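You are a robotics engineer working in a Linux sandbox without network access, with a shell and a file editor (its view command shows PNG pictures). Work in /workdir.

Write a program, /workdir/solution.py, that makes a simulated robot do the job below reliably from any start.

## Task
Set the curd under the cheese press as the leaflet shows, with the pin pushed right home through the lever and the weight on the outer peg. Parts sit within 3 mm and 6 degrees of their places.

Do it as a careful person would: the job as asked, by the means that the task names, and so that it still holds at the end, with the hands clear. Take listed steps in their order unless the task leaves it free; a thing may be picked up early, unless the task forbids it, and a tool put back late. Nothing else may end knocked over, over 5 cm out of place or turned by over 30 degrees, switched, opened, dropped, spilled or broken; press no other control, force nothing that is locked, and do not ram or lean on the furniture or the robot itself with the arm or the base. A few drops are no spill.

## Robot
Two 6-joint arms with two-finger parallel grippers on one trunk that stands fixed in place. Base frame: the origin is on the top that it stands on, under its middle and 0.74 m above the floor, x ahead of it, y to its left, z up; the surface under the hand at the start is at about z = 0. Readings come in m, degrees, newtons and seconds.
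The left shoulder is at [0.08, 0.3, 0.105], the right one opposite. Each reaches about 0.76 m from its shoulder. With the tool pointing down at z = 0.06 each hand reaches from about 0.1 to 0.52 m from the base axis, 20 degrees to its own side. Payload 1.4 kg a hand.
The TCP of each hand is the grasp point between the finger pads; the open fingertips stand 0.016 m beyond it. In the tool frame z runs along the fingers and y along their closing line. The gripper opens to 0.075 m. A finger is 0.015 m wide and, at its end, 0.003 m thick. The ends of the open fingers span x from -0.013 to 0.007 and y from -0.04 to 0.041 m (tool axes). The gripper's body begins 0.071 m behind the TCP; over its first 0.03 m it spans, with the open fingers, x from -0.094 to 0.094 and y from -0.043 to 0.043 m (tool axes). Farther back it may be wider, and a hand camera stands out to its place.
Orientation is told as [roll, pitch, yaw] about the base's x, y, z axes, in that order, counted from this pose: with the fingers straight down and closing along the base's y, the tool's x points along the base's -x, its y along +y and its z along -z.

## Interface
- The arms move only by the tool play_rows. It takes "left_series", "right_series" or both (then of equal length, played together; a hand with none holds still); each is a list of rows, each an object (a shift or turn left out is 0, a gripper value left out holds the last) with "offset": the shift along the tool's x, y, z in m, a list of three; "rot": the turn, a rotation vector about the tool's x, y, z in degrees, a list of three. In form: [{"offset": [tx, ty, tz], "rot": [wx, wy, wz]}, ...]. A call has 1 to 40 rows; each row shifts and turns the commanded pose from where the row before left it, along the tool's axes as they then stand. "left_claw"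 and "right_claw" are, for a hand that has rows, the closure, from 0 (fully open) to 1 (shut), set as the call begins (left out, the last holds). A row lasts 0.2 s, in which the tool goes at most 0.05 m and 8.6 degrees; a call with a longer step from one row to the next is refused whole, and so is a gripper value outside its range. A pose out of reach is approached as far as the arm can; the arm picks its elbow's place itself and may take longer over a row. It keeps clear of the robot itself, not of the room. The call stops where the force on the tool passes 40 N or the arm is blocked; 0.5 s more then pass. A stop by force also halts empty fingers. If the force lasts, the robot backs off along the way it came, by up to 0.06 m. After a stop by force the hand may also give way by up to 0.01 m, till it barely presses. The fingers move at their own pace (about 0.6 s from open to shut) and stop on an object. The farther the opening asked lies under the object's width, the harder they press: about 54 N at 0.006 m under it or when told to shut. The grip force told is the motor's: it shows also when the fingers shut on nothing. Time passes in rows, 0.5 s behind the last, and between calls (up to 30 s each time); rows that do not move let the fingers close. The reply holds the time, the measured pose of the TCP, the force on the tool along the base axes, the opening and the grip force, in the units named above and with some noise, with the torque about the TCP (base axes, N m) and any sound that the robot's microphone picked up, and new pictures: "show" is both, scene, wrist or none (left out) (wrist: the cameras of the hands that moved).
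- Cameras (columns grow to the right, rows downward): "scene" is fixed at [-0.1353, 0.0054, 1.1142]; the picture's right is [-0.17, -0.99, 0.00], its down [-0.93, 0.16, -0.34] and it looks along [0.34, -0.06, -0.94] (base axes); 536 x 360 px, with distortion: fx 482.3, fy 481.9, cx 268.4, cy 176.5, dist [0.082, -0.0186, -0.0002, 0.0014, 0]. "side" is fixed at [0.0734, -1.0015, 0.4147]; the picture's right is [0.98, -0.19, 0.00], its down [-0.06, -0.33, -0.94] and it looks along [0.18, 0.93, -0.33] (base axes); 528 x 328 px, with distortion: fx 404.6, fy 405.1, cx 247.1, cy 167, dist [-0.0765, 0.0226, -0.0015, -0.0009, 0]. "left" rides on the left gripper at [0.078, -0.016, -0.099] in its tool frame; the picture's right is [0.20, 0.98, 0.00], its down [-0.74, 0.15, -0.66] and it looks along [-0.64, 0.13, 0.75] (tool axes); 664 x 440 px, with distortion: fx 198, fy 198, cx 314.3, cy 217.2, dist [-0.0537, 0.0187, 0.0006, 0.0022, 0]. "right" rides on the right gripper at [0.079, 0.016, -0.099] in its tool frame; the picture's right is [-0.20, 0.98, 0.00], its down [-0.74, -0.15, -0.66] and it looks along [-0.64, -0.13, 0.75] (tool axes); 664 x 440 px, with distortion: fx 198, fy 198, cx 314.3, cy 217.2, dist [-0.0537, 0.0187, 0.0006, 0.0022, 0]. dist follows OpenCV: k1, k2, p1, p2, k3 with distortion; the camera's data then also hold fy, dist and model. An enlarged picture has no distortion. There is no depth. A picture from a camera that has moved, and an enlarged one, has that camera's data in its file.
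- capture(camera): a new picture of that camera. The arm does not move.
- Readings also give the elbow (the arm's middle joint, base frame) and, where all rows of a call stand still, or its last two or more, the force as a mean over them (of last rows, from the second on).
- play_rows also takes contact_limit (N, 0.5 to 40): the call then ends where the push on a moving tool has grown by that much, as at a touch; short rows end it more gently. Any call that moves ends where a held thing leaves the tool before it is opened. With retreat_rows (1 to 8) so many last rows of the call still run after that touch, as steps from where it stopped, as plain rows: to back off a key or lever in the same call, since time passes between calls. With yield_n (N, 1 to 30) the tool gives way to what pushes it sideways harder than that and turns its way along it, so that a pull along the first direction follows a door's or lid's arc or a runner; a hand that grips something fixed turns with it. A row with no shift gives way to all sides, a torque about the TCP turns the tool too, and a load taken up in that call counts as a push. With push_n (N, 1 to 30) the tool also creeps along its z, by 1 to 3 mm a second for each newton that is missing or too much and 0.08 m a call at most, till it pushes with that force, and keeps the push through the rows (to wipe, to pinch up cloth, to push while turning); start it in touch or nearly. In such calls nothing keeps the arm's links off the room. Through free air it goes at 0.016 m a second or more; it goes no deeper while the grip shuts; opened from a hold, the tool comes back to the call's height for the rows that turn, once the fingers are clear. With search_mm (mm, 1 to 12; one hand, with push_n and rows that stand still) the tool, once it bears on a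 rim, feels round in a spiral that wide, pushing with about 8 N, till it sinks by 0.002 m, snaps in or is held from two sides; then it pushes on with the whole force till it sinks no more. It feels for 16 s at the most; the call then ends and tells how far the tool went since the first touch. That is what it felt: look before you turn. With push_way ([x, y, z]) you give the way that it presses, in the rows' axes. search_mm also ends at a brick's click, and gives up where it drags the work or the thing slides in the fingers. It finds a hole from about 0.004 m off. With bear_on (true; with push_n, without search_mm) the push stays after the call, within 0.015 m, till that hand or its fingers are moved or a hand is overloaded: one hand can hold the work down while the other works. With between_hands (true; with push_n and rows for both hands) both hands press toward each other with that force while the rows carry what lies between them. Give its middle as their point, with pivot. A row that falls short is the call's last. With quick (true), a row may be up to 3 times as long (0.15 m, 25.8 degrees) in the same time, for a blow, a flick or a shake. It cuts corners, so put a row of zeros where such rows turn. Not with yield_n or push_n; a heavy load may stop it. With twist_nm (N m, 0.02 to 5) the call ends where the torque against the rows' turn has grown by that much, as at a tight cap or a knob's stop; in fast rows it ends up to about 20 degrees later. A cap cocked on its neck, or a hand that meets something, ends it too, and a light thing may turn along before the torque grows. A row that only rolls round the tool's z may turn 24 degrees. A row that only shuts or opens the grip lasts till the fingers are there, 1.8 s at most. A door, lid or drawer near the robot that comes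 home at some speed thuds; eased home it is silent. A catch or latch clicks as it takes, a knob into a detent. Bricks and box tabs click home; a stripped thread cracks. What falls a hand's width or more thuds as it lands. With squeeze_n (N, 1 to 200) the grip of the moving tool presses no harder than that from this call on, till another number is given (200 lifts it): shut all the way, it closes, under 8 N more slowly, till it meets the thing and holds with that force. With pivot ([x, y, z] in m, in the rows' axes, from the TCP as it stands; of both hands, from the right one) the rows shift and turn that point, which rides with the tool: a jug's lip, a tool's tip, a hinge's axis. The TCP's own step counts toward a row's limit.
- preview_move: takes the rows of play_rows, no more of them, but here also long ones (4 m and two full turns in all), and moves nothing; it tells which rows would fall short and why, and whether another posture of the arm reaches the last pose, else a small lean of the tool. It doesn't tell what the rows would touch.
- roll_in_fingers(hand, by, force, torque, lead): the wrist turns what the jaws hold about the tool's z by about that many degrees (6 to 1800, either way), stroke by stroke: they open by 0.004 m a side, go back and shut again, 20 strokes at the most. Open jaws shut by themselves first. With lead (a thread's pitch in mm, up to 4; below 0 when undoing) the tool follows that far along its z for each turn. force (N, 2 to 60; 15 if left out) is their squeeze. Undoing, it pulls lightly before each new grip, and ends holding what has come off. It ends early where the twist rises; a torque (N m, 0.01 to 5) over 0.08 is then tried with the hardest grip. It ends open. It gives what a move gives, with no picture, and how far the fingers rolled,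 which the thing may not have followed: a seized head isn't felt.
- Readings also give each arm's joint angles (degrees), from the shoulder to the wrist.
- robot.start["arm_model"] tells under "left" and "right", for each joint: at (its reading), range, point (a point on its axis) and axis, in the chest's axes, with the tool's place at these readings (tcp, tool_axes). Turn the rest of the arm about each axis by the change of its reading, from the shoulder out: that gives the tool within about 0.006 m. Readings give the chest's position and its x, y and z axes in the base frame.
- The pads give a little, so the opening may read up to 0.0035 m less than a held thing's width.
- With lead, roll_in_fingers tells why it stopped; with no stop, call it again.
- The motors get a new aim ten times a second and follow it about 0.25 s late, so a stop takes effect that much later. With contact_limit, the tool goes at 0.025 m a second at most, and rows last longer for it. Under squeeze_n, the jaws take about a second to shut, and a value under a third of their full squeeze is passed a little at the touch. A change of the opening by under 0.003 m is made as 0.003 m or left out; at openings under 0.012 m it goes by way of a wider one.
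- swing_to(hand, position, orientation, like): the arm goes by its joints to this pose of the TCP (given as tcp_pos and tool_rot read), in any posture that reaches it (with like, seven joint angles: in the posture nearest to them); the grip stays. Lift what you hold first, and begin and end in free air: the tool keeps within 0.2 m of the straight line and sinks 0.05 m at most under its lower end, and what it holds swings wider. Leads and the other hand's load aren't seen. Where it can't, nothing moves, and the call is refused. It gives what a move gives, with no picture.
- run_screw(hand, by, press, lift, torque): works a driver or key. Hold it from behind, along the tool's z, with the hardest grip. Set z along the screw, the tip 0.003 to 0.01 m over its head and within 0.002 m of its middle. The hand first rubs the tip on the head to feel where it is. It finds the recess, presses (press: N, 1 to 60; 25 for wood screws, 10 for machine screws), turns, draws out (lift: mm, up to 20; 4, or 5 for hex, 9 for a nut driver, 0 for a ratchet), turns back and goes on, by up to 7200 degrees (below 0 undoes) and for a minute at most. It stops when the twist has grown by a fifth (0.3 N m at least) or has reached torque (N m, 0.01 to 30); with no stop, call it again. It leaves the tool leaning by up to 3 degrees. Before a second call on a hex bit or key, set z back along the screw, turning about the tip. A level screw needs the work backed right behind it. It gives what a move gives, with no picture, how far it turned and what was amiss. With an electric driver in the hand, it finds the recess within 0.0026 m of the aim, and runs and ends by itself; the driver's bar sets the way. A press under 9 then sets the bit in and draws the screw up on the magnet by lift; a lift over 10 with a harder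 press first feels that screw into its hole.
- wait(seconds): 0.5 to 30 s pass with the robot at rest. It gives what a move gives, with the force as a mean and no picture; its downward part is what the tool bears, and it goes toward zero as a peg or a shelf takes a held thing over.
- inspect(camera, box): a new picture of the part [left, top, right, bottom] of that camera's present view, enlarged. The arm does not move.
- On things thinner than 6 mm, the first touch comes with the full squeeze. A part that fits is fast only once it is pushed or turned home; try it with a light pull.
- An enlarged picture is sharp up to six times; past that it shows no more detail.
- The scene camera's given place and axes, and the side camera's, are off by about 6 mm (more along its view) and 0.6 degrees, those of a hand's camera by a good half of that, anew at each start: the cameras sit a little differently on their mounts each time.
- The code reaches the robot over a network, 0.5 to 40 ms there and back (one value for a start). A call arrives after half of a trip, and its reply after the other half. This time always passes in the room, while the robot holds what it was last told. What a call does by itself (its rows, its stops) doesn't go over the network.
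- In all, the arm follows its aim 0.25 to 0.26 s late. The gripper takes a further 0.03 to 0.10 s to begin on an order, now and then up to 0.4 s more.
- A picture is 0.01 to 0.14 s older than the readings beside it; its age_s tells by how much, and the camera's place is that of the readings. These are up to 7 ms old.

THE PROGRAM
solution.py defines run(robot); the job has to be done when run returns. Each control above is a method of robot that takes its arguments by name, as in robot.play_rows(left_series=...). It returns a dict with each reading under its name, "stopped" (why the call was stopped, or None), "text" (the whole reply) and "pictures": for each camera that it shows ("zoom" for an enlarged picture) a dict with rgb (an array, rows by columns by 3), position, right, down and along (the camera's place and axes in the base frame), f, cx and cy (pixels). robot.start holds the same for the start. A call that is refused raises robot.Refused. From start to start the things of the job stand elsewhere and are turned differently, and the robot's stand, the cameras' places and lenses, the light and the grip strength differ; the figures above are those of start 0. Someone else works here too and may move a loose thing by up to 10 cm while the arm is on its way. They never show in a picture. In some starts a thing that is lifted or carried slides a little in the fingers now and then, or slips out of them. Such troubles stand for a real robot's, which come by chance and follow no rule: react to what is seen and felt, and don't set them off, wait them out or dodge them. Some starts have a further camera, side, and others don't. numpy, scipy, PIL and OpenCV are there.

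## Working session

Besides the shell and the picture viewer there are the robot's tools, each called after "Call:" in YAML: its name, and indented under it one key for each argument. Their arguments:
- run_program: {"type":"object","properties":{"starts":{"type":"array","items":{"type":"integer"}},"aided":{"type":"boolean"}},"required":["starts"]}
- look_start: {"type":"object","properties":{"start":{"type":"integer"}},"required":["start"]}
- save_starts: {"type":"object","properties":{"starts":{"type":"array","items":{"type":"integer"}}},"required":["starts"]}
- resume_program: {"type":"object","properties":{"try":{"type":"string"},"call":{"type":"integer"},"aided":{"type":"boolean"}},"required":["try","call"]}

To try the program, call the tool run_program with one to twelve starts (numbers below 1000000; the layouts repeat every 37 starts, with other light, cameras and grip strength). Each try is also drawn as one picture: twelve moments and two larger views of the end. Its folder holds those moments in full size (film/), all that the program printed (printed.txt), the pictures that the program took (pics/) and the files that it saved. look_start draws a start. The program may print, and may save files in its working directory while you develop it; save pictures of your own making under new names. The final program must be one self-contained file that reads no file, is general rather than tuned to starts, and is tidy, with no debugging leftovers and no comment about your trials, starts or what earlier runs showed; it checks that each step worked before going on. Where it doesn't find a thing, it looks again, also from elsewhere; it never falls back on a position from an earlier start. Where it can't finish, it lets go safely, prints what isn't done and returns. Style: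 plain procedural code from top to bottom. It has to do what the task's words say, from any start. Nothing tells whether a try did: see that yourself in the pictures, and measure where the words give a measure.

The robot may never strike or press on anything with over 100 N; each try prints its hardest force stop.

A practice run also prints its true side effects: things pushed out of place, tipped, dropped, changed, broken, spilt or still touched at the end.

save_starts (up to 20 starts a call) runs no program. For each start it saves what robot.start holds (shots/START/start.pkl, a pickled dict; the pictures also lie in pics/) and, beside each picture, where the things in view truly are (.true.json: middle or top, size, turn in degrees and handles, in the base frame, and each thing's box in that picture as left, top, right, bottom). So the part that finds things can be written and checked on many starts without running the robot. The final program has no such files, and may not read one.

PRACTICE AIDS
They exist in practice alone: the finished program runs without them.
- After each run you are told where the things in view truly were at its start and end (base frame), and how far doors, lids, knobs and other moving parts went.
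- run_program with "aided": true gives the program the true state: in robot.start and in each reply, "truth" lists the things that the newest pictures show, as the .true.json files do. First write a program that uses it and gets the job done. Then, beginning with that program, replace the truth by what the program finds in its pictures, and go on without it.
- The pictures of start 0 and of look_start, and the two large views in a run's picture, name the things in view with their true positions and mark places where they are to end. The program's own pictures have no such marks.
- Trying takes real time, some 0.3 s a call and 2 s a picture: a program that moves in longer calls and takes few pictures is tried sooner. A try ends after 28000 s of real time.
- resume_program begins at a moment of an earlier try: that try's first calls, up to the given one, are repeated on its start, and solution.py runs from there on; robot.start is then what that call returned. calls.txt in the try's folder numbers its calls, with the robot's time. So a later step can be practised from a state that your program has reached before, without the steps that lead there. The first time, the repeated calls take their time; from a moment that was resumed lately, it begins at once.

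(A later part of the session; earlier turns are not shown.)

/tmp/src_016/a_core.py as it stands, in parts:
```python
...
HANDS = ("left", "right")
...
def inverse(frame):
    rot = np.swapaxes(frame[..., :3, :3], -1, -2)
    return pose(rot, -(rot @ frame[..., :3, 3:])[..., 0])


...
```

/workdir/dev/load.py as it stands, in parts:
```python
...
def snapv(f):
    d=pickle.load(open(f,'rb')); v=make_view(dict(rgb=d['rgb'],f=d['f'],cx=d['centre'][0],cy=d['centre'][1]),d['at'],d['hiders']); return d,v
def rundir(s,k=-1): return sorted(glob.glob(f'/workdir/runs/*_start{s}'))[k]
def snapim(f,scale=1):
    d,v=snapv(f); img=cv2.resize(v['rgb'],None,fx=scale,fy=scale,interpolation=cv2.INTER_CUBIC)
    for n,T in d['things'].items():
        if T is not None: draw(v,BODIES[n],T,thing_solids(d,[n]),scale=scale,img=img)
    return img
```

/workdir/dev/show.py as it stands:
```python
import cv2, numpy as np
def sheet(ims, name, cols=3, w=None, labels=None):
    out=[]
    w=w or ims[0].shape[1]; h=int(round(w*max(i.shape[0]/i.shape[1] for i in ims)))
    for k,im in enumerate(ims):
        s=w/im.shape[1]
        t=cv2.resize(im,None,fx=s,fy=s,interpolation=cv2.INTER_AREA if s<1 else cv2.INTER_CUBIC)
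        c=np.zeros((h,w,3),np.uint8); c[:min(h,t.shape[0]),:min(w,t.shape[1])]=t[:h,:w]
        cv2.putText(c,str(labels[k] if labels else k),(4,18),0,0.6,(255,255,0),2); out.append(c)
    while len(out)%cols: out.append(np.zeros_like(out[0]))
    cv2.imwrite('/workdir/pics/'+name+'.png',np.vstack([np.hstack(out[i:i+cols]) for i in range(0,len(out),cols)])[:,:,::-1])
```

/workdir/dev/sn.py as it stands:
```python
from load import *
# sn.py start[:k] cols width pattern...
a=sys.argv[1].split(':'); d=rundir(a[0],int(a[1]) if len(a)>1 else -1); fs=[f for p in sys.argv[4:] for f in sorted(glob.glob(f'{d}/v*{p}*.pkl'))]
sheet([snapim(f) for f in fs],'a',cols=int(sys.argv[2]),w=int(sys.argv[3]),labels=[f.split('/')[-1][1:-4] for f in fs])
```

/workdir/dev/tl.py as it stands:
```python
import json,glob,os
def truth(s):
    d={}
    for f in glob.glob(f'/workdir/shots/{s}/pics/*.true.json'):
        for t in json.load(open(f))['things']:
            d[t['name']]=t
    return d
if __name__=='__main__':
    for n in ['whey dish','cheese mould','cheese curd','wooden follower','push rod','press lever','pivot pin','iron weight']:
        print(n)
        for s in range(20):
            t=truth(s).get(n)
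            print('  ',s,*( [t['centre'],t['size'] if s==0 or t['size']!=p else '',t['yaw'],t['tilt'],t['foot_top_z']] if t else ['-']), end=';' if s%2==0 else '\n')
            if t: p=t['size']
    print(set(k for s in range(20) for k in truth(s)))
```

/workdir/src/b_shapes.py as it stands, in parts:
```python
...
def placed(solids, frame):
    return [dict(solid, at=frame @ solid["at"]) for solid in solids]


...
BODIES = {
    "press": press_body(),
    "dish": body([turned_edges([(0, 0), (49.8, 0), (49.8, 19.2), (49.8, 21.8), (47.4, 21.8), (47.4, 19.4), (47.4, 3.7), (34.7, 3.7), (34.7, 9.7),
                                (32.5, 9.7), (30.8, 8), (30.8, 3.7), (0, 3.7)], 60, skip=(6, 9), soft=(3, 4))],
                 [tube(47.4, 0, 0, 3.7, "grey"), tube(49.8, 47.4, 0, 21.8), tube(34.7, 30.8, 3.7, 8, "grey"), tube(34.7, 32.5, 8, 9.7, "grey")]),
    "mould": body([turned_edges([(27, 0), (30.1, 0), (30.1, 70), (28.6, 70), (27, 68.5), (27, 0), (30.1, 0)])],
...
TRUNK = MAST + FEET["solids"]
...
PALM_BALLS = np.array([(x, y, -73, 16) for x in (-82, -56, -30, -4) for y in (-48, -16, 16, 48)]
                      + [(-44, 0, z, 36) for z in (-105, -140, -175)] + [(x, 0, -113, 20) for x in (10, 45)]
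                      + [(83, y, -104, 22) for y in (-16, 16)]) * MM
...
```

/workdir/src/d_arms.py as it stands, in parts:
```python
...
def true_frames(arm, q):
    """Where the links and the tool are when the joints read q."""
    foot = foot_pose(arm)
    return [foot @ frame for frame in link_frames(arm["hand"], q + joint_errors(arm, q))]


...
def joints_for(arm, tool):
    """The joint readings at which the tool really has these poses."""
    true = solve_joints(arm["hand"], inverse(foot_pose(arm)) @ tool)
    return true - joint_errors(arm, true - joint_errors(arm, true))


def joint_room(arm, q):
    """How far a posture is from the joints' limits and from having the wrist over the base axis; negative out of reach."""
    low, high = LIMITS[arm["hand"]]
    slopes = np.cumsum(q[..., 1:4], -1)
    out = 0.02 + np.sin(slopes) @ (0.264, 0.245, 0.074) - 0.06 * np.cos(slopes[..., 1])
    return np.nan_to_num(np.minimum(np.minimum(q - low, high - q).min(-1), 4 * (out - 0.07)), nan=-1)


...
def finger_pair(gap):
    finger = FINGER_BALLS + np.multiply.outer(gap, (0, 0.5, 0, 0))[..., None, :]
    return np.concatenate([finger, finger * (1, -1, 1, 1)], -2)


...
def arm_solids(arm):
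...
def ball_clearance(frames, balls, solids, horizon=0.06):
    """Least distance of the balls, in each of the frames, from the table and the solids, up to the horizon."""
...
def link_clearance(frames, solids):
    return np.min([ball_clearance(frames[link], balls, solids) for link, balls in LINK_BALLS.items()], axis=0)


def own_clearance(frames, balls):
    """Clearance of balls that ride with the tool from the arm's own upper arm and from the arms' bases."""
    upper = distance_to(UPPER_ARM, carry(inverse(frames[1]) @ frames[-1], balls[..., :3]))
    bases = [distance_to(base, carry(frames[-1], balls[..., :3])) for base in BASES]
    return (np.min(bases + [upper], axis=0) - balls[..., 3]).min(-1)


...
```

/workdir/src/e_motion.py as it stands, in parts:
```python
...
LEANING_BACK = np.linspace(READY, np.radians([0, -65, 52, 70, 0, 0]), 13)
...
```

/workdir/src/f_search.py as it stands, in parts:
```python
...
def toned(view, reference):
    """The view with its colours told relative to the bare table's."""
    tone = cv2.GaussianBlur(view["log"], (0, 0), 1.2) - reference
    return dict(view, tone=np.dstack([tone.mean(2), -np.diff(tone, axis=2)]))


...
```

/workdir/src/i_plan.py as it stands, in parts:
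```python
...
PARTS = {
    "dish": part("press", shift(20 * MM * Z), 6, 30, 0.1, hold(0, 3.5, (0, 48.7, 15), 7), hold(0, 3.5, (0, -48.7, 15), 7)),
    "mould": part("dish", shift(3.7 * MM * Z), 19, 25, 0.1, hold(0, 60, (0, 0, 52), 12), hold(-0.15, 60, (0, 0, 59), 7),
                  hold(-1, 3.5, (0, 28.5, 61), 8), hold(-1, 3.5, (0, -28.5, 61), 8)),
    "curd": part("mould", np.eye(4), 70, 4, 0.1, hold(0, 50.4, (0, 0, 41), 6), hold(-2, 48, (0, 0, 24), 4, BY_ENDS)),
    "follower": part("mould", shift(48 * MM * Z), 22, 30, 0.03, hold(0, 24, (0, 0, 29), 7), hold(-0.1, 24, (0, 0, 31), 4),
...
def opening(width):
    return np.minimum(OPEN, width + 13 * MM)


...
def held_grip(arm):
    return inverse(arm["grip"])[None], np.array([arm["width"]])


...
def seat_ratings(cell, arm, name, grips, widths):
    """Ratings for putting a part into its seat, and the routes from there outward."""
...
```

```bash
cd /workdir; grep -v "misfit\|^calibrate\|^settle\|^feel\|^press" runs/019_start1/log.txt | sed -n '/===== follower/,$p' | tr -s ' ' | tr '\n' '|' | sed 's/|\[v\([0-9]*\)_[a-z_ ]*\]/ v\1/g' | tr '|' '\n' | cut -c1-130
```

```text
===== follower
choose follower [4.05 4.43] 5.93 right None
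checkpoint 168 follower
plan right 4.4 14 [-47. -3. 141. 68. -14. 26.] vetoes 1
look follower 0.9 [-1. 3.1 3. 0.2 0.2 -0.1] [ 157.7 -305.5 20.9] v051
plan right 4.36 14 [-47. -4. 141. 69. -15. 26.] vetoes 0
closed follower 0.0225 [-1.4 0.6 -0.2 0.2 0.4 -0. ] v052
grip follower 0.92 0.92 [-0.8 0.4 0.3 -0.1 -0. -0.2] 0.0225
plan right 2.69 0 [ 35. 19. 95. 61. -31. 97.] vetoes 0 v053
grip follower 0.95 0.95 [ 0. 0. -0.1 -0.1 0. 0.2] 0.0225 v054
host mould 0.86 [ 0.4 0.1 -0.1 0.1 0.1 0. ] v055 v056
grip follower 0.92 0.92 [ 0.1 0. -0.1 -0. 0.1 0.2] 0.0225 v057
grip follower 0.97 0.97 [-0.2 -0. 0.3 -0. -0.1 -0.1] 0.0225
inside follower [-0.1 1.7 0.1] v058
placed follower [0.52 0.95 0.97] [ 0.6 1. 0.7 -0. -0.4 0. ] v059
seated follower [0.7 1.1 0.4]
===== rod
choose rod [5.98 5.97] 7.48 right None
checkpoint 202 rod
plan right 5.97 16 [ 70. 1. 120. 36. -3. -3.] vetoes 0
look rod 0.74 [ 0.4 2. 0.5 0.3 -0. 0. ] [172.8 -2.1 22.5] v060
plan right 5.97 16 [ 70. 1. 120. 36. -3. -3.] vetoes 0
closed rod 0.0228 [-0.3 -0.5 -0.1 0.2 0.3 0.3] v061
grip rod 0.89 0.89 [-0.3 0.7 -0.4 -0.6 -0.3 0.2] 0.0228
plan right 2.96 0 [53. 17. 80. 61. -3. -5.] vetoes 0 v062
grip rod 0.84 0.84 [ 0.1 0. -0.1 -0.1 0.1 0. ] 0.0228 v063
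host follower 0.91 [-0.1 0.5 0. -0.1 -0. -0. ] v064 v065
grip rod 0.89 0.89 [ 0. 0. -0. 0. 0. -0.] 0.0228 v066
grip rod 0.9 0.9 [ 0.2 0. -0.2 -0. 0.3 0. ] 0.0228
inside rod [-1.5 0.7 0.5] v067
placed rod [0.64 0.83 0.94] [ 0.4 0.5 -1. 0.1 0. 0. ] v068
seated rod [-1. 0.7 0.1]
===== lever
choose pin [-inf 5.07] 6.57 right None
choose weight [-inf 5.87] 7.37 right None
choose lever [-inf 4.39] 5.89 right None
checkpoint 233 lever
plan right 4.39 97 [ -7. 36. 81. 69. -29. -104.] vetoes 0
look lever 0.7 [-9.2 3.7 18. 2.1 -0.5 0.6] [ 458.5 -302.3 35.9] v069
plan right 4.1 23 [ -2. 30. 86. 66. -32. -99.] vetoes 0
look lever 0.37 [ 0.3 7.5 -6.5 -0.5 1.1 -0. ] [ 458.9 -294.8 30. ] v070
search near lever 0.33 v071
TROUBLE the lever is not where it was
===== lever
survey {'leaflet': 0.95, 'cheeses': 0.24, 'dish': 0.95, 'curd': 0.88, 'lever': 0.77, 'follower': 0.78, 'pin': 0.68, 'slate': 0.82,
choose pin [-inf 5.14] 6.64 right None
choose weight [-inf 5.87] 7.37 right None
choose lever [-inf 4.32] 5.82 right None
checkpoint 254 lever
plan right 4.32 97 [ -7. 35. 83. 67. -30. -104.] vetoes 0
look lever 0.72 [-9. 3. 17.1 1.3 0.4 0.4] [ 458.4 -302.7 35.1] v073
plan right 3.44 23 [ -2. 30. 87. 66. -32. -99.] vetoes 0
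look lever 0.36 [ 0.3 4.2 -3.9 -1.1 0.7 -0. ] [ 458.8 -298.3 33.2] v074
search near lever 0.34 v075
TROUBLE the lever is not where it was
===== lever
survey {'leaflet': 0.93, 'cheeses': 0.25, 'dish': 0.95, 'curd': 0.88, 'lever': 0.78, 'follower': 0.78, 'pin': 0.68, 'slate': 0.82,
choose pin [-inf 5.14] 6.64 right None
choose weight [-inf 5.87] 7.37 right None
choose lever [-inf 4.57] 6.07 right None
checkpoint 276 lever
plan right 4.57 97 [ -7. 35. 82. 68. -29. -103.] vetoes 0
look lever 0.71 [-8.2 2.4 14.7 1. -0.5 0.6] [ 459.2 -303.1 35. ] v077
plan right 4.73 97 [ -7. 32. 83. 70. -30. -104.] vetoes 0
closed lever 0.0136 [ 0.2 0.3 0.7 0. 0.2 -0.4] v078 v079
grip lever 0.4 0.61 [-2.2 0.2 1. 0.2 -0.7 -0.5] 0.0136
plan right 2.75 0 [ 47. 10. 87. 59. -21. -38.] vetoes 0 v080 v081
grip lever 0.69 0.63 [ 0.1 -0.1 0.1 -0.1 0.1 0.1] 0.0136 v082 v083 v084
grip lever 0.67 0.61 [-0. -0. -0. -0. -0. 0.] 0.0136 v085 v086
grip lever 0.7 0.61 [-0. -0.1 -0.1 -0. -0.1 -0. ] 0.0136
inside lever [1.1 0.6 0.2] v087
placed lever [0.22 0.96 1. ] [-0.8 -0.5 -0.4 -0.3 0.4 -0. ] v088
seated lever [-0.4 0.9 0.5]
===== pin
choose pin [-inf 5.14] 6.64 right None
checkpoint 315 pin
plan right 5.14 64 [-27. -1. 131. 47. -11. 91.] vetoes 0
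look pin 0.65 [-0.5 1. 1.4 -7.4 0.2 3.9] [ 327.3 -313.2 9.7] v089
plan right 5.2 28 [-21. -0. 129. 49. -5. 93.] vetoes 0
closed pin 0.0184 [ 0.5 0.7 0.1 -0. 0.1 0.2] v090
grip pin 0.86 0.86 [ 0. 0.4 2.2 -0. 1.3 0. ] 0.0184
plan right 2.42 0 [ 70. 20. 76. 65. 2. -108.] vetoes 0 v091
grip pin 0.79 0.79 [-0.2 -0.1 0.9 0. 1.5 -0.2] 0.0184 v092 v093
grip pin 0.81 0.81 [-0. 0.1 -0.1 -0. 3.3 0.2] 0.0184 v094 v095
grip pin 0.37 0.28 [ 0.1 0.2 -0. 0. 0.6 -0.2] 0.0184
inside pin [1.1 0.7 0.7]
plan right 2.47 0 [ 80. 17. 88. 53. 26. -100.] vetoes 0 v096
push [-0.4 -1.4 9.3 0. -5.4 -2.2] [-10.4 -2.4 -1.1] None v097
placed pin [0.49 0.94 1. ] [ 1.2 1.8 -1.9 1.5 -0.8 -0. ] v098
seated pin [1.9 2.2 1.7] v099
placed pin [0.57 0.9 0.99] [-0.4 -0.4 -1.6 1.9 -0.2 -0. ] v100
seated pin [1.6 0.6 1.9] v101
placed lever [0.29 0.83 0.98] [-1.7 0.1 -0.1 -0.5 0.4 -0.3] v102
seated lever [-0.1 1.7 0.7]
TROUBLE the pin does not sit right
===== pin
plan right 2.17 8 [68. 18. 76. 57. 21. 68.] vetoes 0 v103
push [ 2.7 -1.2 1.9 -0.3 -4.9 -1.8] [-7.7 0.6 5.9] None v104
placed pin [0.56 0.92 0.98] [ 0. 1.7 -1.6 1.8 -0.3 -0. ] v105
seated pin [1.6 1.7 1.8] v106
placed pin [0.58 0.92 0.99] [ 0.4 0.9 -1.3 1.6 0.4 0. ] v107
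seated pin [1.3 1. 1.6]
===== weight
choose weight [-inf 5.87] 7.37 right None
checkpoint 384 weight
plan right 5.87 15 [-27. -1. 131. 18. 0. 4.] vetoes 0
look weight 0.93 [-2.3 0.7 0.2 -0.3 0.2 0. ] [ 358. -447.8 22.4] v108
plan right 5.87 15 [-27. -1. 131. 18. 0. 4.] vetoes 0
closed weight 0.0444 [-0. 0.5 -0.1 -0.1 0.1 0.1] v109
grip weight 0.98 0.98 [ 0.3 0.4 -0.9 0.1 -0. -0.1] 0.0444
plan right 2.93 0 [ 38. -11. 102. 57. -5. -4.] vetoes 0 v110
grip weight 0.98 0.98 [-0. -0. 0. 0. 0.1 -0. ] 0.0444 v111
host lever 0.67 [-0. 0.2 -0.1 0. 0. -0. ] v112 v113
grip weight 0.98 0.98 [ 0. 0. -0. -0. -0. 0.] 0.0444 v114
grip weight 0.96 0.96 [-0.1 -0.1 0.1 0.1 0. -0. ] 0.0444
inside weight [0.4 0.5 0.5] v115
placed weight [0.7 0.92 0.98] [ 1. 0.7 -2.5 0.6 0.8 0. ] v116
seated weight [-2.5 1.2 1. ]
TEXT 422 play_rows ["right hand out of reach, approached as far as the arm can: row 7 (row 7: the arm can't take that pose from th
END ['dish', 'mould', 'curd', 'follower', 'rod', 'lever', 'pin', 'weight']
```

```bash
cd /workdir; cat > dev/lg.sh <<'E'
#!/bin/bash
# lg.sh START from-pattern nlines [extra exclude]
d=$(ls -d /workdir/runs/*_start$1 | tail -1); grep -v "misfit\|^calibrate\|^press\|^checkpoint${4:+\\|$4}" $d/log.txt | sed -n "/$2/,\$p" | tr -s ' ' | tr '\n' '|' | sed 's/|\[v\([0-9]*\)_[a-z_ ]*\]/ v\1/g' | tr '|' '\n' | cut -c1-150 | head -${3:-60}
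E
dev/lg.sh 6 "===== lever" 62 "^settle\|^feel"
```

```text
===== lever
choose pin [-inf -inf] 5.19 right [162. -59. 10. 77. 64. -77.]
plan right 5.52 61 [ 21. -14. 139. 31. -1. -3.] vetoes 0
look pin 0.85 [ 1.9 -0.2 -2.4 -1. 2.1 0.3] [ 270.9 -228.3 8. ] v064
plan right 4.96 61 [ 21. -10. 137. 32. -1. -4.] vetoes 0
closed pin 0.0185 [-1.9 -0.1 0.6 0. -0. 0. ] v065
grip pin 0.78 0.78 [-0.4 0.2 -0.3 0.3 -0.6 0.8] 0.0185
plan right 5.21 0 [ 70. -5. 132. 30. -3. -9.] vetoes 0 v066
grip pin 0.82 0.82 [ 0.5 -0.1 -0.5 0.1 0.5 0.3] 0.0185
===== lever
choose pin [3.76 5.05] 7.55 right None
choose weight [-inf 5.82] 8.32 right None
choose lever [-inf 4.01] 6.51 right None
plan right 4.01 98 [ -15. 25. 97. 60. -18. -108.] vetoes 0
look lever 0.66 [-3.3 -0.1 13.9 -0. 1. -0.1] [ 422.2 -387.1 34.6] v067
plan right 4.48 98 [ -15. 24. 94. 64. -18. -107.] vetoes 0
closed lever 0.0133 [ 0. -0.8 1. -0. 0.1 0.3] v068 v069
grip lever 0.38 0.5 [-6.2 0.9 4.9 -0. -3.7 -0.1] 0.0133
TROUBLE the lever cannot be put in as it is held
plan right 2.47 14 [ -5. 23. 98. 54. -16. -84.] vetoes 0 v070 v071
grip lever 0.55 0.5 [ 0.5 0.1 -0.4 0. 0.5 -0. ] 0.0133
===== lever
choose pin [3.76 5.05] 8.55 right None
choose weight [-inf 5.82] 9.32 right None
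choose lever [-inf 5.52] 9.02 right None
plan right 5.52 97 [-11. 23. 97. 57. -30. -90.] vetoes 0
look lever 0.55 [ 2.6 8.5 -7.2 -3.1 -0.7 -1.6] [ 437.1 -319.1 30.7] v072
search near lever 0.03 v073
plan right 5.53 97 [ -8. 21. 100. 52. -27. -85.] vetoes 0
closed lever 0.0133 [-1.6 -0.3 -0.4 -0.2 0.3 -0. ] v074 v075
grip lever 0.26 0.23 [-0.4 -0. -0.2 0.1 0.3 -0.4] 0.0133
TROUBLE the lever is not in the fingers as it should be
plan right 1.92 2 [-18. 15. 112. 43. -29. -75.] vetoes 0 v076 v077
grip lever 0.32 0.32 [-1.3 -0.4 -1. 0.2 -1. -0.4] 0.0133
===== lever
choose lever [-inf 5.54] 10.04 right None
plan right 5.54 97 [-18. 14. 110. 45. -30. -76.] vetoes 0
look lever 0.44 [ -1.7 -11.4 2.4 4.7 -0.5 -0.9] [ 404.2 -375.3 24.8] v078
search near lever 0.35 v079
plan right 5.45 97 [-22. 17. 109. 47. -34. -79.] vetoes 0
closed lever 0.0133 [ 0.9 -1. -0.1 -0.3 0. 0.1] v080 v081
grip lever 0.38 0.36 [-0.1 -0.3 -0.4 -0. -0.4 0.4] 0.0133
plan right 2.83 0 [ 42. 1. 96. 58. -21. -42.] vetoes 0 v082 v083
grip lever 0.36 0.33 [ 0.1 -0.4 0.1 -0.2 0.1 0.5] 0.0133
TROUBLE the lever is not in the fingers as it should be
plan right -3.21 28 [ 75. 22. 102. 22. 3. 5.] vetoes 0 v084 v085
grip lever 0.35 0.33 [ 0.1 -0.2 -0.1 -0.2 0. 0.3] 0.0133
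===== lever
choose lever [4.44 4.47] 9.97 right None
plan right 4.47 23 [75. 30. 91. 25. 2. 5.] vetoes 0
look lever 0.29 [-2. -2.4 0.2 0.9 0.5 0. ] [188.2 112.8 19.5] v086
search near lever 0.3 v087
TROUBLE the lever is not where it was
===== lever
survey {'leaflet': 1.0, 'cheeses': 0.77, 'dish': 0.75, 'curd': 0.94, 'lever': 0.79, 'follower': 0.85, 'pin': 0.62, 'slate': 0.92, 'weight': 0.85, 'mou
choose lever [4.34 4.22] 9.84 left None
plan left 4.34 48 [-37. -17. 143. 43. 29. 67.] vetoes 0
look lever 0.76 [ 0. 0.4 -0.4 0. -0.8 -0.5] [186.1 111.3 18.8] v089
TROUBLE the lever cannot be taken as planned
===== lever
choose lever [-inf 3.63] 9.13 right None
TEXT 388 play_rows ["left hand out of reach, approached as far as the arm can: row 7 (row 7: the arm can't take that pose from this posture; short by 
```

```bash
cd /workdir/dev; python - <<'E'
s=open('load.py').read()
s=s.replace("d['at'],d['hiders']); return d,v","""d['at'],d['hiders'])
    if 'ref' in d:
        t=d['tone']; g=t[0]-(t[1]-t[2])/3; v=toned(v,d['ref']-np.array([g+t[1],g,g-t[2]]))
    return d,v""").replace("    d=pickle.load(open(f,'rb')); v=make_view","    d=pickle.load(open(f,'rb'))\n    v=make_view")
s=s.replace("        if T is not None: draw","        if T is not None and n==d.get('name',n): draw")
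open('load.py','w').write(s)
E
python sn.py 1 3 520 069 070 071 078 088 095; cp ../pics/a.png ../pics/b.png;  python sn.py 6 3 520 068 069 072 074 078 082
```

```text
(no output)
```

View /workdir/pics/b.png

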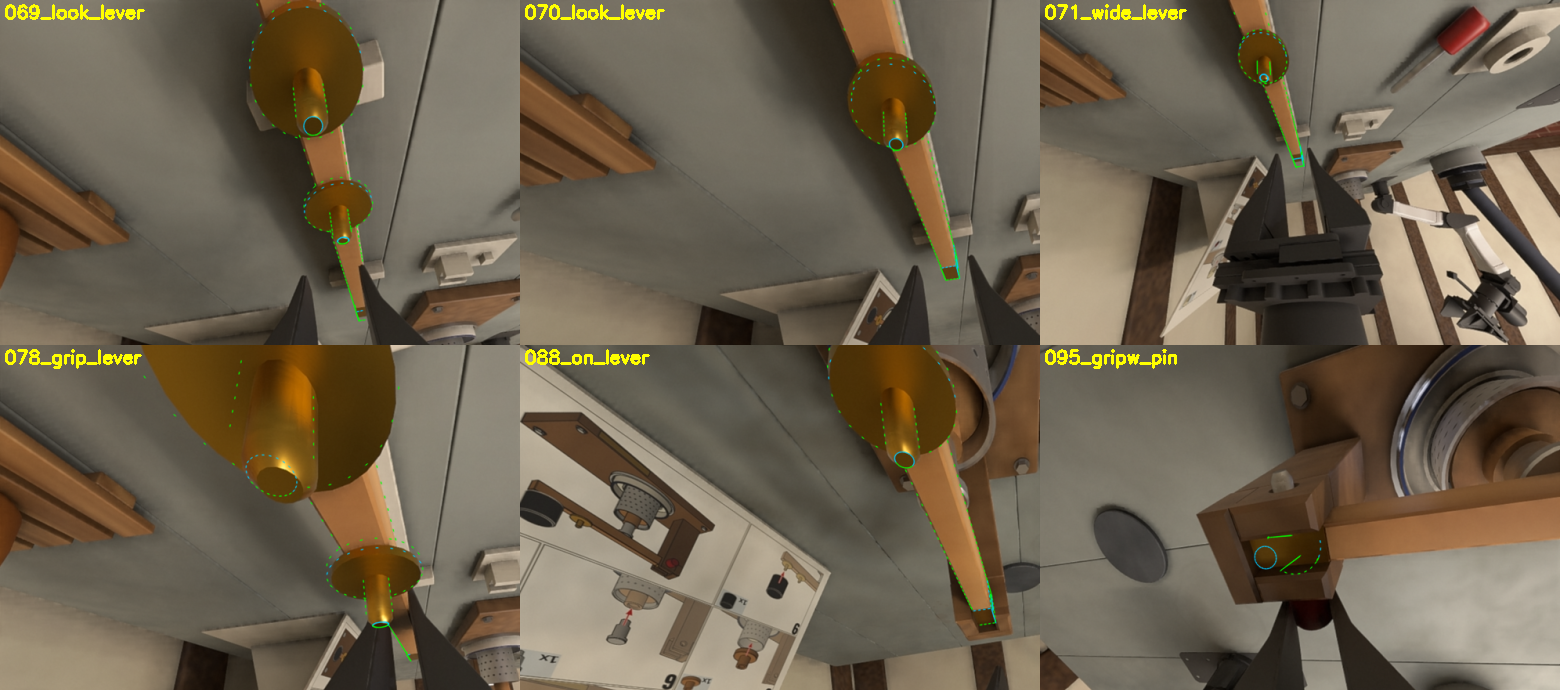

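View /workdir/pics/a.png

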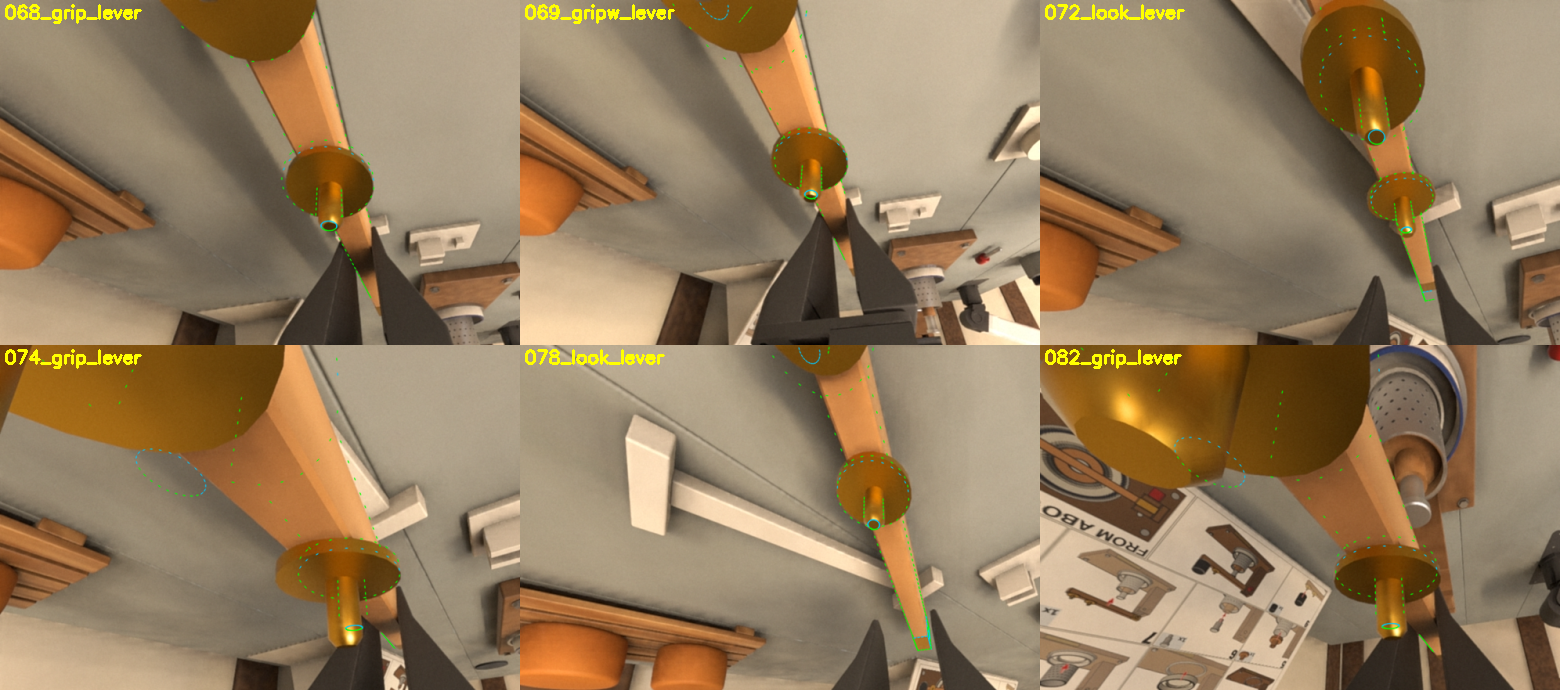

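```bash
cd /workdir; dev/lg.sh 8 "===== dish" 22 "^settle"; echo ...; dev/lg.sh 8 "===== lever" 75 "^settle\|^feel\|^choose [pw]\|^survey" | grep -v "^grip.*\[ *-\?0\.[0-9]* -\?0\.[0-9]* -\?0\.[0-9]* -\?0\.[0-9]* -\?0\.[0-9]* -\?0\.[0-9]* *\]"; grep -h "^survey" runs/019*/log.txt | sed 's/.*pin rest/pin rest/'
```

```text
===== dish
choose dish [5.27 5.19] 6.77 left None
plan left 5.27 4 [-36. 37. 77. 53. -16. -52.] vetoes 0
look dish 0.9 [ 0.9 1.2 -0.4 0.1 -0.2 0. ] [426.2 92.8 10.7] v020
plan left 5.27 4 [-36. 37. 77. 53. -16. -52.] vetoes 0
feel [ 3.9 1.1 -14.3 0.1 0.1 0.4] [-1.7 1. 3. ] stopped in row 7 (left hand): the force on the tool changed by as much as was asked; the c
feel [ 5.1 0.6 -13.8 -0.1 -0.2 0.5] [-6.2 4.5 -0.4] stopped in row 3 (left hand): the force on the tool changed by as much as was asked; the c
closed dish 0.0162 [ 5.1 0.6 -13.8 -0.1 -0.2 0.5]
TROUBLE the fingers did not close on the dish as they should
===== dish
choose dish [5.14 5.19] 6.69 left None
plan left 5.14 1 [-25. 42. 69. 62. 5. 32.] vetoes 0
look dish 0.15 [-12.1 12.8 13.7 4.5 0.7 0. ] [414.3 104.8 24.4] v021
search near dish 0.86 v022
plan left 4.89 4 [-37. 38. 77. 50. 11. 33.] vetoes 0
look dish 0.9 [ 1.5 1.8 0.5 -0.3 -0.1 -0. ] [471.5 24.2 11. ] v023
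plan left 5.28 4 [-37. 38. 77. 50. 12. 33.] vetoes 0
feel [ 0.7 0.4 -3.3 0.4 0.4 0.4] [ 0.8 -1. 2.5] None
feel [-1.5 0.1 0.5 -0. 0. 0.1] [-5.7 4.2 -0.5] None
closed dish 0.0047 [ 0.2 -0.6 2.2 -0.1 -0.2 -0.1] v024
grip dish 0.84 0.84 [ 1.2 -0.9 -1. -0.6 -0.1 -0.1] 0.0047
TROUBLE the dish cannot be put in as it is held
...
===== lever
plan right 5.54 64 [ 38. 11. 119. 55. 5. -48.] vetoes 0
look pin 0.8 [-2.5 0.4 -0.2 -0.4 0. -0.5] [ 286.9 -217.9 9.8] v071
plan right 5.54 64 [ 38. 11. 119. 55. 6. -47.] vetoes 0
closed pin 0.0184 [ 0.8 -1.4 0.6 0. -0.1 -0.1] v072
grip pin 0.93 0.93 [ 0.4 0.6 0.1 0.1 1.1 -0.6] 0.0184
plan right 5.41 0 [ 20. 27. 96. 53. -11. 102.] vetoes 0 v073
===== lever
choose lever [-inf 5.13] 7.63 right None
plan right 5.13 97 [ -7. 30. 90. 62. -30. -95.] vetoes 0
look lever 0.72 [-8.1 1.7 18.2 2.6 -1.4 0.7] [ 441.4 -298.6 36.3] v074
plan right 5.17 97 [ -8. 27. 92. 63. -33. -97.] vetoes 0
closed lever 0.0137 [ 1. -1.1 0.1 -0.3 -0.1 -0.3] v075 v076
grip lever 0.41 0.54 [-1.3 0.7 1.6 -0. 0.5 -0.6] 0.0137
plan right 2.83 0 [ 46. 9. 89. 57. -23. -38.] vetoes 0 v077 v078
grip lever 0.17 0.69 [ -2.1 -0.8 3.3 -0.2 -12.6 0.7] 0.0137
inside lever [21.5 1.4 13.2] v084 v085 v086
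TROUBLE the lever cannot be put in as it is held
plan right 2.01 2 [ 82. 14. 111. 34. -1. 3.] vetoes 0 v087 v088
===== lever
choose lever [-inf -inf] 4.42 right [155. 116. 11. 0. 0. -80.]
plan right 5.26 100 [81. 32. 87. 59. -2. 3.] vetoes 0
look lever 0.76 [ 0.5 -0.4 -1.1 -0.2 0.4 0.1] [116.3 53.6 18.3] v089
plan right 5.14 100 [81. 32. 87. 59. -2. 3.] vetoes 0
closed lever 0.0137 [ 0.9 -1.1 0.5 0. -0.4 -0.1] v090
plan right 5.29 0 [ 74. 25. 98. 55. -2. -25.] vetoes 0 v091
===== lever
choose lever [4.47 4.57] 9.07 right None
plan right 4.57 23 [ 70. 9. 121. 21. -17. -25.] vetoes 0
look lever 0.38 [-0.6 0.2 -0.8 0.1 0.1 0.2] [173. 10.4 19.4] v092
search near lever 0.25 v093
TROUBLE the lever is not where it was
===== lever
TEXT 370 play_rows ["right hand out of reach, approached as far as the arm can: row 7 (row 7: the arm can't take that pose from this posture; short by
choose lever [-inf -inf] 4.33 left [153. 121. 11. 0. 0. -80.]
plan left 5.17 85 [-70. 21. 104. 56. -1. 7.] vetoes 0
look lever 0.71 [ 1.1 0.4 -5.4 -1.9 0.8 -0.5] [173.6 7.7 16.3] v095
plan left 4.63 116 [-70. 24. 100. 56. 0. 7.] vetoes 0
closed lever 0.0137 [ 0.5 1.6 -0.4 0.4 -0.1 0.2] v096 v097
grip lever 0.63 0.67 [-0.4 -0.2 -1.9 0.3 0.1 0. ] 0.0137
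plan left 5.33 0 [-70. 23. 101. 56. -1. 7.] vetoes 0 v098
grip lever 0.8 0.8 [-0.2 -0.3 -1.3 0.2 1.4 0. ] 0.0137
===== lever
choose lever [4.54 4.41] 10.04 left None
plan left 4.54 48 [-64. -11. 142. 21. 7. 11.] vetoes 0
look lever 0.73 [ 0.5 -0.5 -0.4 0.5 0.6 0.1] [172.9 14.2 19.3] v099
plan left 4.3 48 [-64. -10. 141. 21. 7. 11.] vetoes 0
closed lever 0.0137 [-0.1 -0.4 1.2 -0.1 -0.5 -0.3] v100
plan left 2.39 0 [-43. 8. 90. 62. 21. 40.] vetoes 0 v101
inside lever [0. 1.2 0.3] v105
placed lever [0.77 0.76 0.98] [ 0. 1.5 -2.3 -0.5 -0.4 -0.5] v106
seated lever [-2.3 1.5 0.8]
===== pin
plan right 5.23 65 [ 16. 25. 103. 45. -22. 105.] vetoes 0
look pin 0.71 [-2. 0.3 -0.5 0.4 0. 7.2] [408.2 -69.4 9.5] v107
plan right 5.25 65 [ 15. 28. 99. 49. -22. 97.] vetoes 0
closed pin 0.0184 [ 0.5 0. -0.8 -0.5 0.1 -0.2] v108
plan right 2.6 0 [ 72. -2. 120. 12. 5. -102.] vetoes 0 v109
inside pin [0.1 1.2 0.4]
plan right 2.47 0 [ 79. 17. 88. 52. 25. -100.] vetoes 0 v114
pin rest': 0.67, 'rod rest': 0.85, 'lever rest': 0.28, 'rod': 0.76}
pin rest': 0.64, 'rod rest': 0.84, 'lever rest': 0.27, 'rod': 0.76}
pin rest': 0.65, 'rod rest': 0.86, 'lever rest': 0.26, 'rod': 0.76}
pin rest': 0.74, 'rod rest': 0.82, 'lever rest': 0.29, 'rod': 0.62}
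pin rest': 0.74, 'rod rest': 0.83, 'lever rest': 0.83, 'rod': 0.62}
pin rest': 0.74, 'rod rest': 0.85, 'lever rest': 0.26, 'rod': 0.81}
pin rest': 0.74, 'rod rest': 0.83, 'lever rest': 0.8, 'rod': 0.81}
pin rest': 0.73, 'rod rest': 0.83, 'lever rest': 0.8, 'rod': 0.81}
pin rest': 0.71, 'rod rest': 0.84, 'lever rest': 0.24, 'rod': 0.62}
pin rest': 0.69, 'rod rest': 0.86, 'lever rest': 0.79, 'rod': 0.62}
```

```bash
cd /workdir/dev; cat > t_why.py <<'E'
from load import *
def diag(cell,arm,name,route,gap):
    q=joints_for(arm,route); room=joint_room(arm,q)
    out='room %s'%np.degrees(room).round()
    if room.min()<-0.9: return out
    out+=' q%s'%np.degrees(q[room.argmin()]).round()
    fr=true_frames(arm,q); pairs=finger_pair(gap)
    out+=' own %.0f %.0f'%(own_clearance(fr,pairs).min()*1000,own_clearance(fr,PALM_BALLS).min()*1000)
    other=cell['arms'][HANDS[arm['hand']=='left']]
    groups={'table':[],'trunk':TRUNK,'walls':cell['walls'],'other':arm_solids(dict(other,q=LEANING_BACK[-1])),**{n:placed(BODIES[n]['solids'],T) for n,T in cell['things'].items() if n!=name}}
    for n,s in groups.items():
        v=np.array([ball_clearance(fr[-1],pairs,s).min(),ball_clearance(fr[-1],PALM_BALLS,s).min(),link_clearance(fr,s).min()])
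        if n=='table': base=v
        if ((v<(0.003,0.012,0.012))&((v<base)|(n=='table'))).any(): out+=' %s %s'%(n,(v*1000).round())
    return out
def cp(s,pat,k=-1): return pickle.load(open(sorted(glob.glob(rundir(s,k)+f'/cp*{pat}*'))[0],'rb'))
def sv(s,pat,k=-1): return snapv(sorted(glob.glob(rundir(s,k)+f'/v{pat}*'))[0])
if __name__=='__main__':
    s,c,v,h=sys.argv[1:5]; cell=cp(s,c); d,_=sv(s,v); name=d['name']; arm=cell['arms'][h]; cell['things']=d['things']
    for T in (d['guess'],d['things'][name]):
        arm.update(grip=inverse(d['tool'])@T,width=d['width'],load=PARTS[name]['mass'])
        r,routes=seat_ratings(cell,arm,name,*held_grip(arm)); print(r.max())
        ok=joint_room(arm,joints_for(arm,routes[0])).min(-1)
        for i in np.argsort(-ok)[:3]: print('  ',diag(cell,arm,name,routes[0,i],opening(d['width'])))
E
ls /workdir/runs/019_start6/cp* /workdir/runs/019_start8/cp* | xargs -n1 basename | tr '\n' ' '; python t_why.py 6 lever 069 right
```

```text
cp060_dish.pkl cp099_mould.pkl cp135_curd.pkl cp171_follower.pkl cp209_rod.pkl cp245_pin.pkl cp269_lever.pkl cp300_lever.pkl cp329_lever.pkl cp361_lever.pkl cp380_lever.pkl cp389_lever.pkl cp442_lever.pkl cp052_dish.pkl cp066_dish.pkl cp097_dish.pkl cp133_mould.pkl cp167_curd.pkl cp208_follower.pkl cp242_rod.pkl cp275_pin.pkl cp295_lever.pkl cp341_lever.pkl cp363_lever.pkl cp377_lever.pkl cp403_lever.pkl cp435_pin.pkl cp541_weight.pkl 2.276523937574529
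   room [22. 17. 11.  6. 11.] q[ 46.  12.  66.  82. -13. -40.] own 194 128
-inf
   room [18. 13.  7.  1.  7.] q[ 47.  15.  63.  87. -11. -41.] own 189 118
```

```bash
cd /workdir/dev; python t_why.py 8 066 024 left; dev/lg.sh 8 2>/dev/null; ../dev/lg.sh 8 "v077\|-12.6" 16 | cut -c1-120; python sn.py 8 3 480 076 078 081 083 084 086
```

```text
2.2420023760183216
   room [49. 45. 40. 40. 45.] q[-57.  12. 101.  48.   1.  -0.] own 161 113 press [ 1. 23. 60.]
   room [48. 44. 39. 39. 44.] q[-55.   6. 107.  49.   6.  16.] own 170 102 press [ 1. 18. 60.]
   room [48. 44. 39. 39. 44.] q[-58.  14.  98.  49.  -5. -15.] own 167 136 press [ 1. 31. 60.]
-inf
   room [49. 45. 40. 40. 45.] q[-56.  12. 101.  48.   1.   0.] own 163 113 press [ 0. 23. 60.]
   room [48. 44. 39. 39. 44.] q[-57.  15.  98.  49.  -4. -15.] own 167 135 press [ 0. 30. 60.]
   room [48. 44. 39. 39. 44.] q[-54.   7. 106.  49.   7.  17.] own 169 103 press [ 0. 18. 60.]
[v077_grip_lever] v078
grip lever 0.58 0.55 [-0.1 0. -0.1 -0.1 -0.1 0.1] 0.0137 v079 v080 v081
grip lever 0.61 0.54 [-0. 0. -0. 0. -0. -0.] 0.0137
settle [ 0.33 0.04 0.09 0.09 -0.05 -0.09] 2
feel [ 1.5 -0.5 -3.3 -0.2 -0.5 -0.2] [2.2 0.7 4. ] None
feel [ 1.3 -0.6 0.2 -0.6 -0.1 -0.1] [ 0.2 -2.8 3.9] None v082 v083
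grip lever 0.17 0.69 [ -2.1 -0.8 3.3 -0.2 -12.6 0.7] 0.0137
inside lever [21.5 1.4 13.2] v084 v085 v086
grip lever 0.74 0.75 [-0.1 0.1 -0.2 -0.1 -0.2 -0. ] 0.0137
TROUBLE the lever cannot be put in as it is held
plan right 2.01 2 [ 82. 14. 111. 34. -1. 3.] vetoes 0 v087 v088
grip lever 0.7 0.68 [ 0. -0.1 0.1 0. 0.1 0. ] 0.0137
settle [-0.28 -0.8 -0.47 -0.02 0.04 0.17] 1
feel [ 0.1 -0.9 0. -0.1 0.2 0.1] [0.8 1.6 2.9] None
===== lever
choose pin [-inf 5.23] 8.73 right None
```

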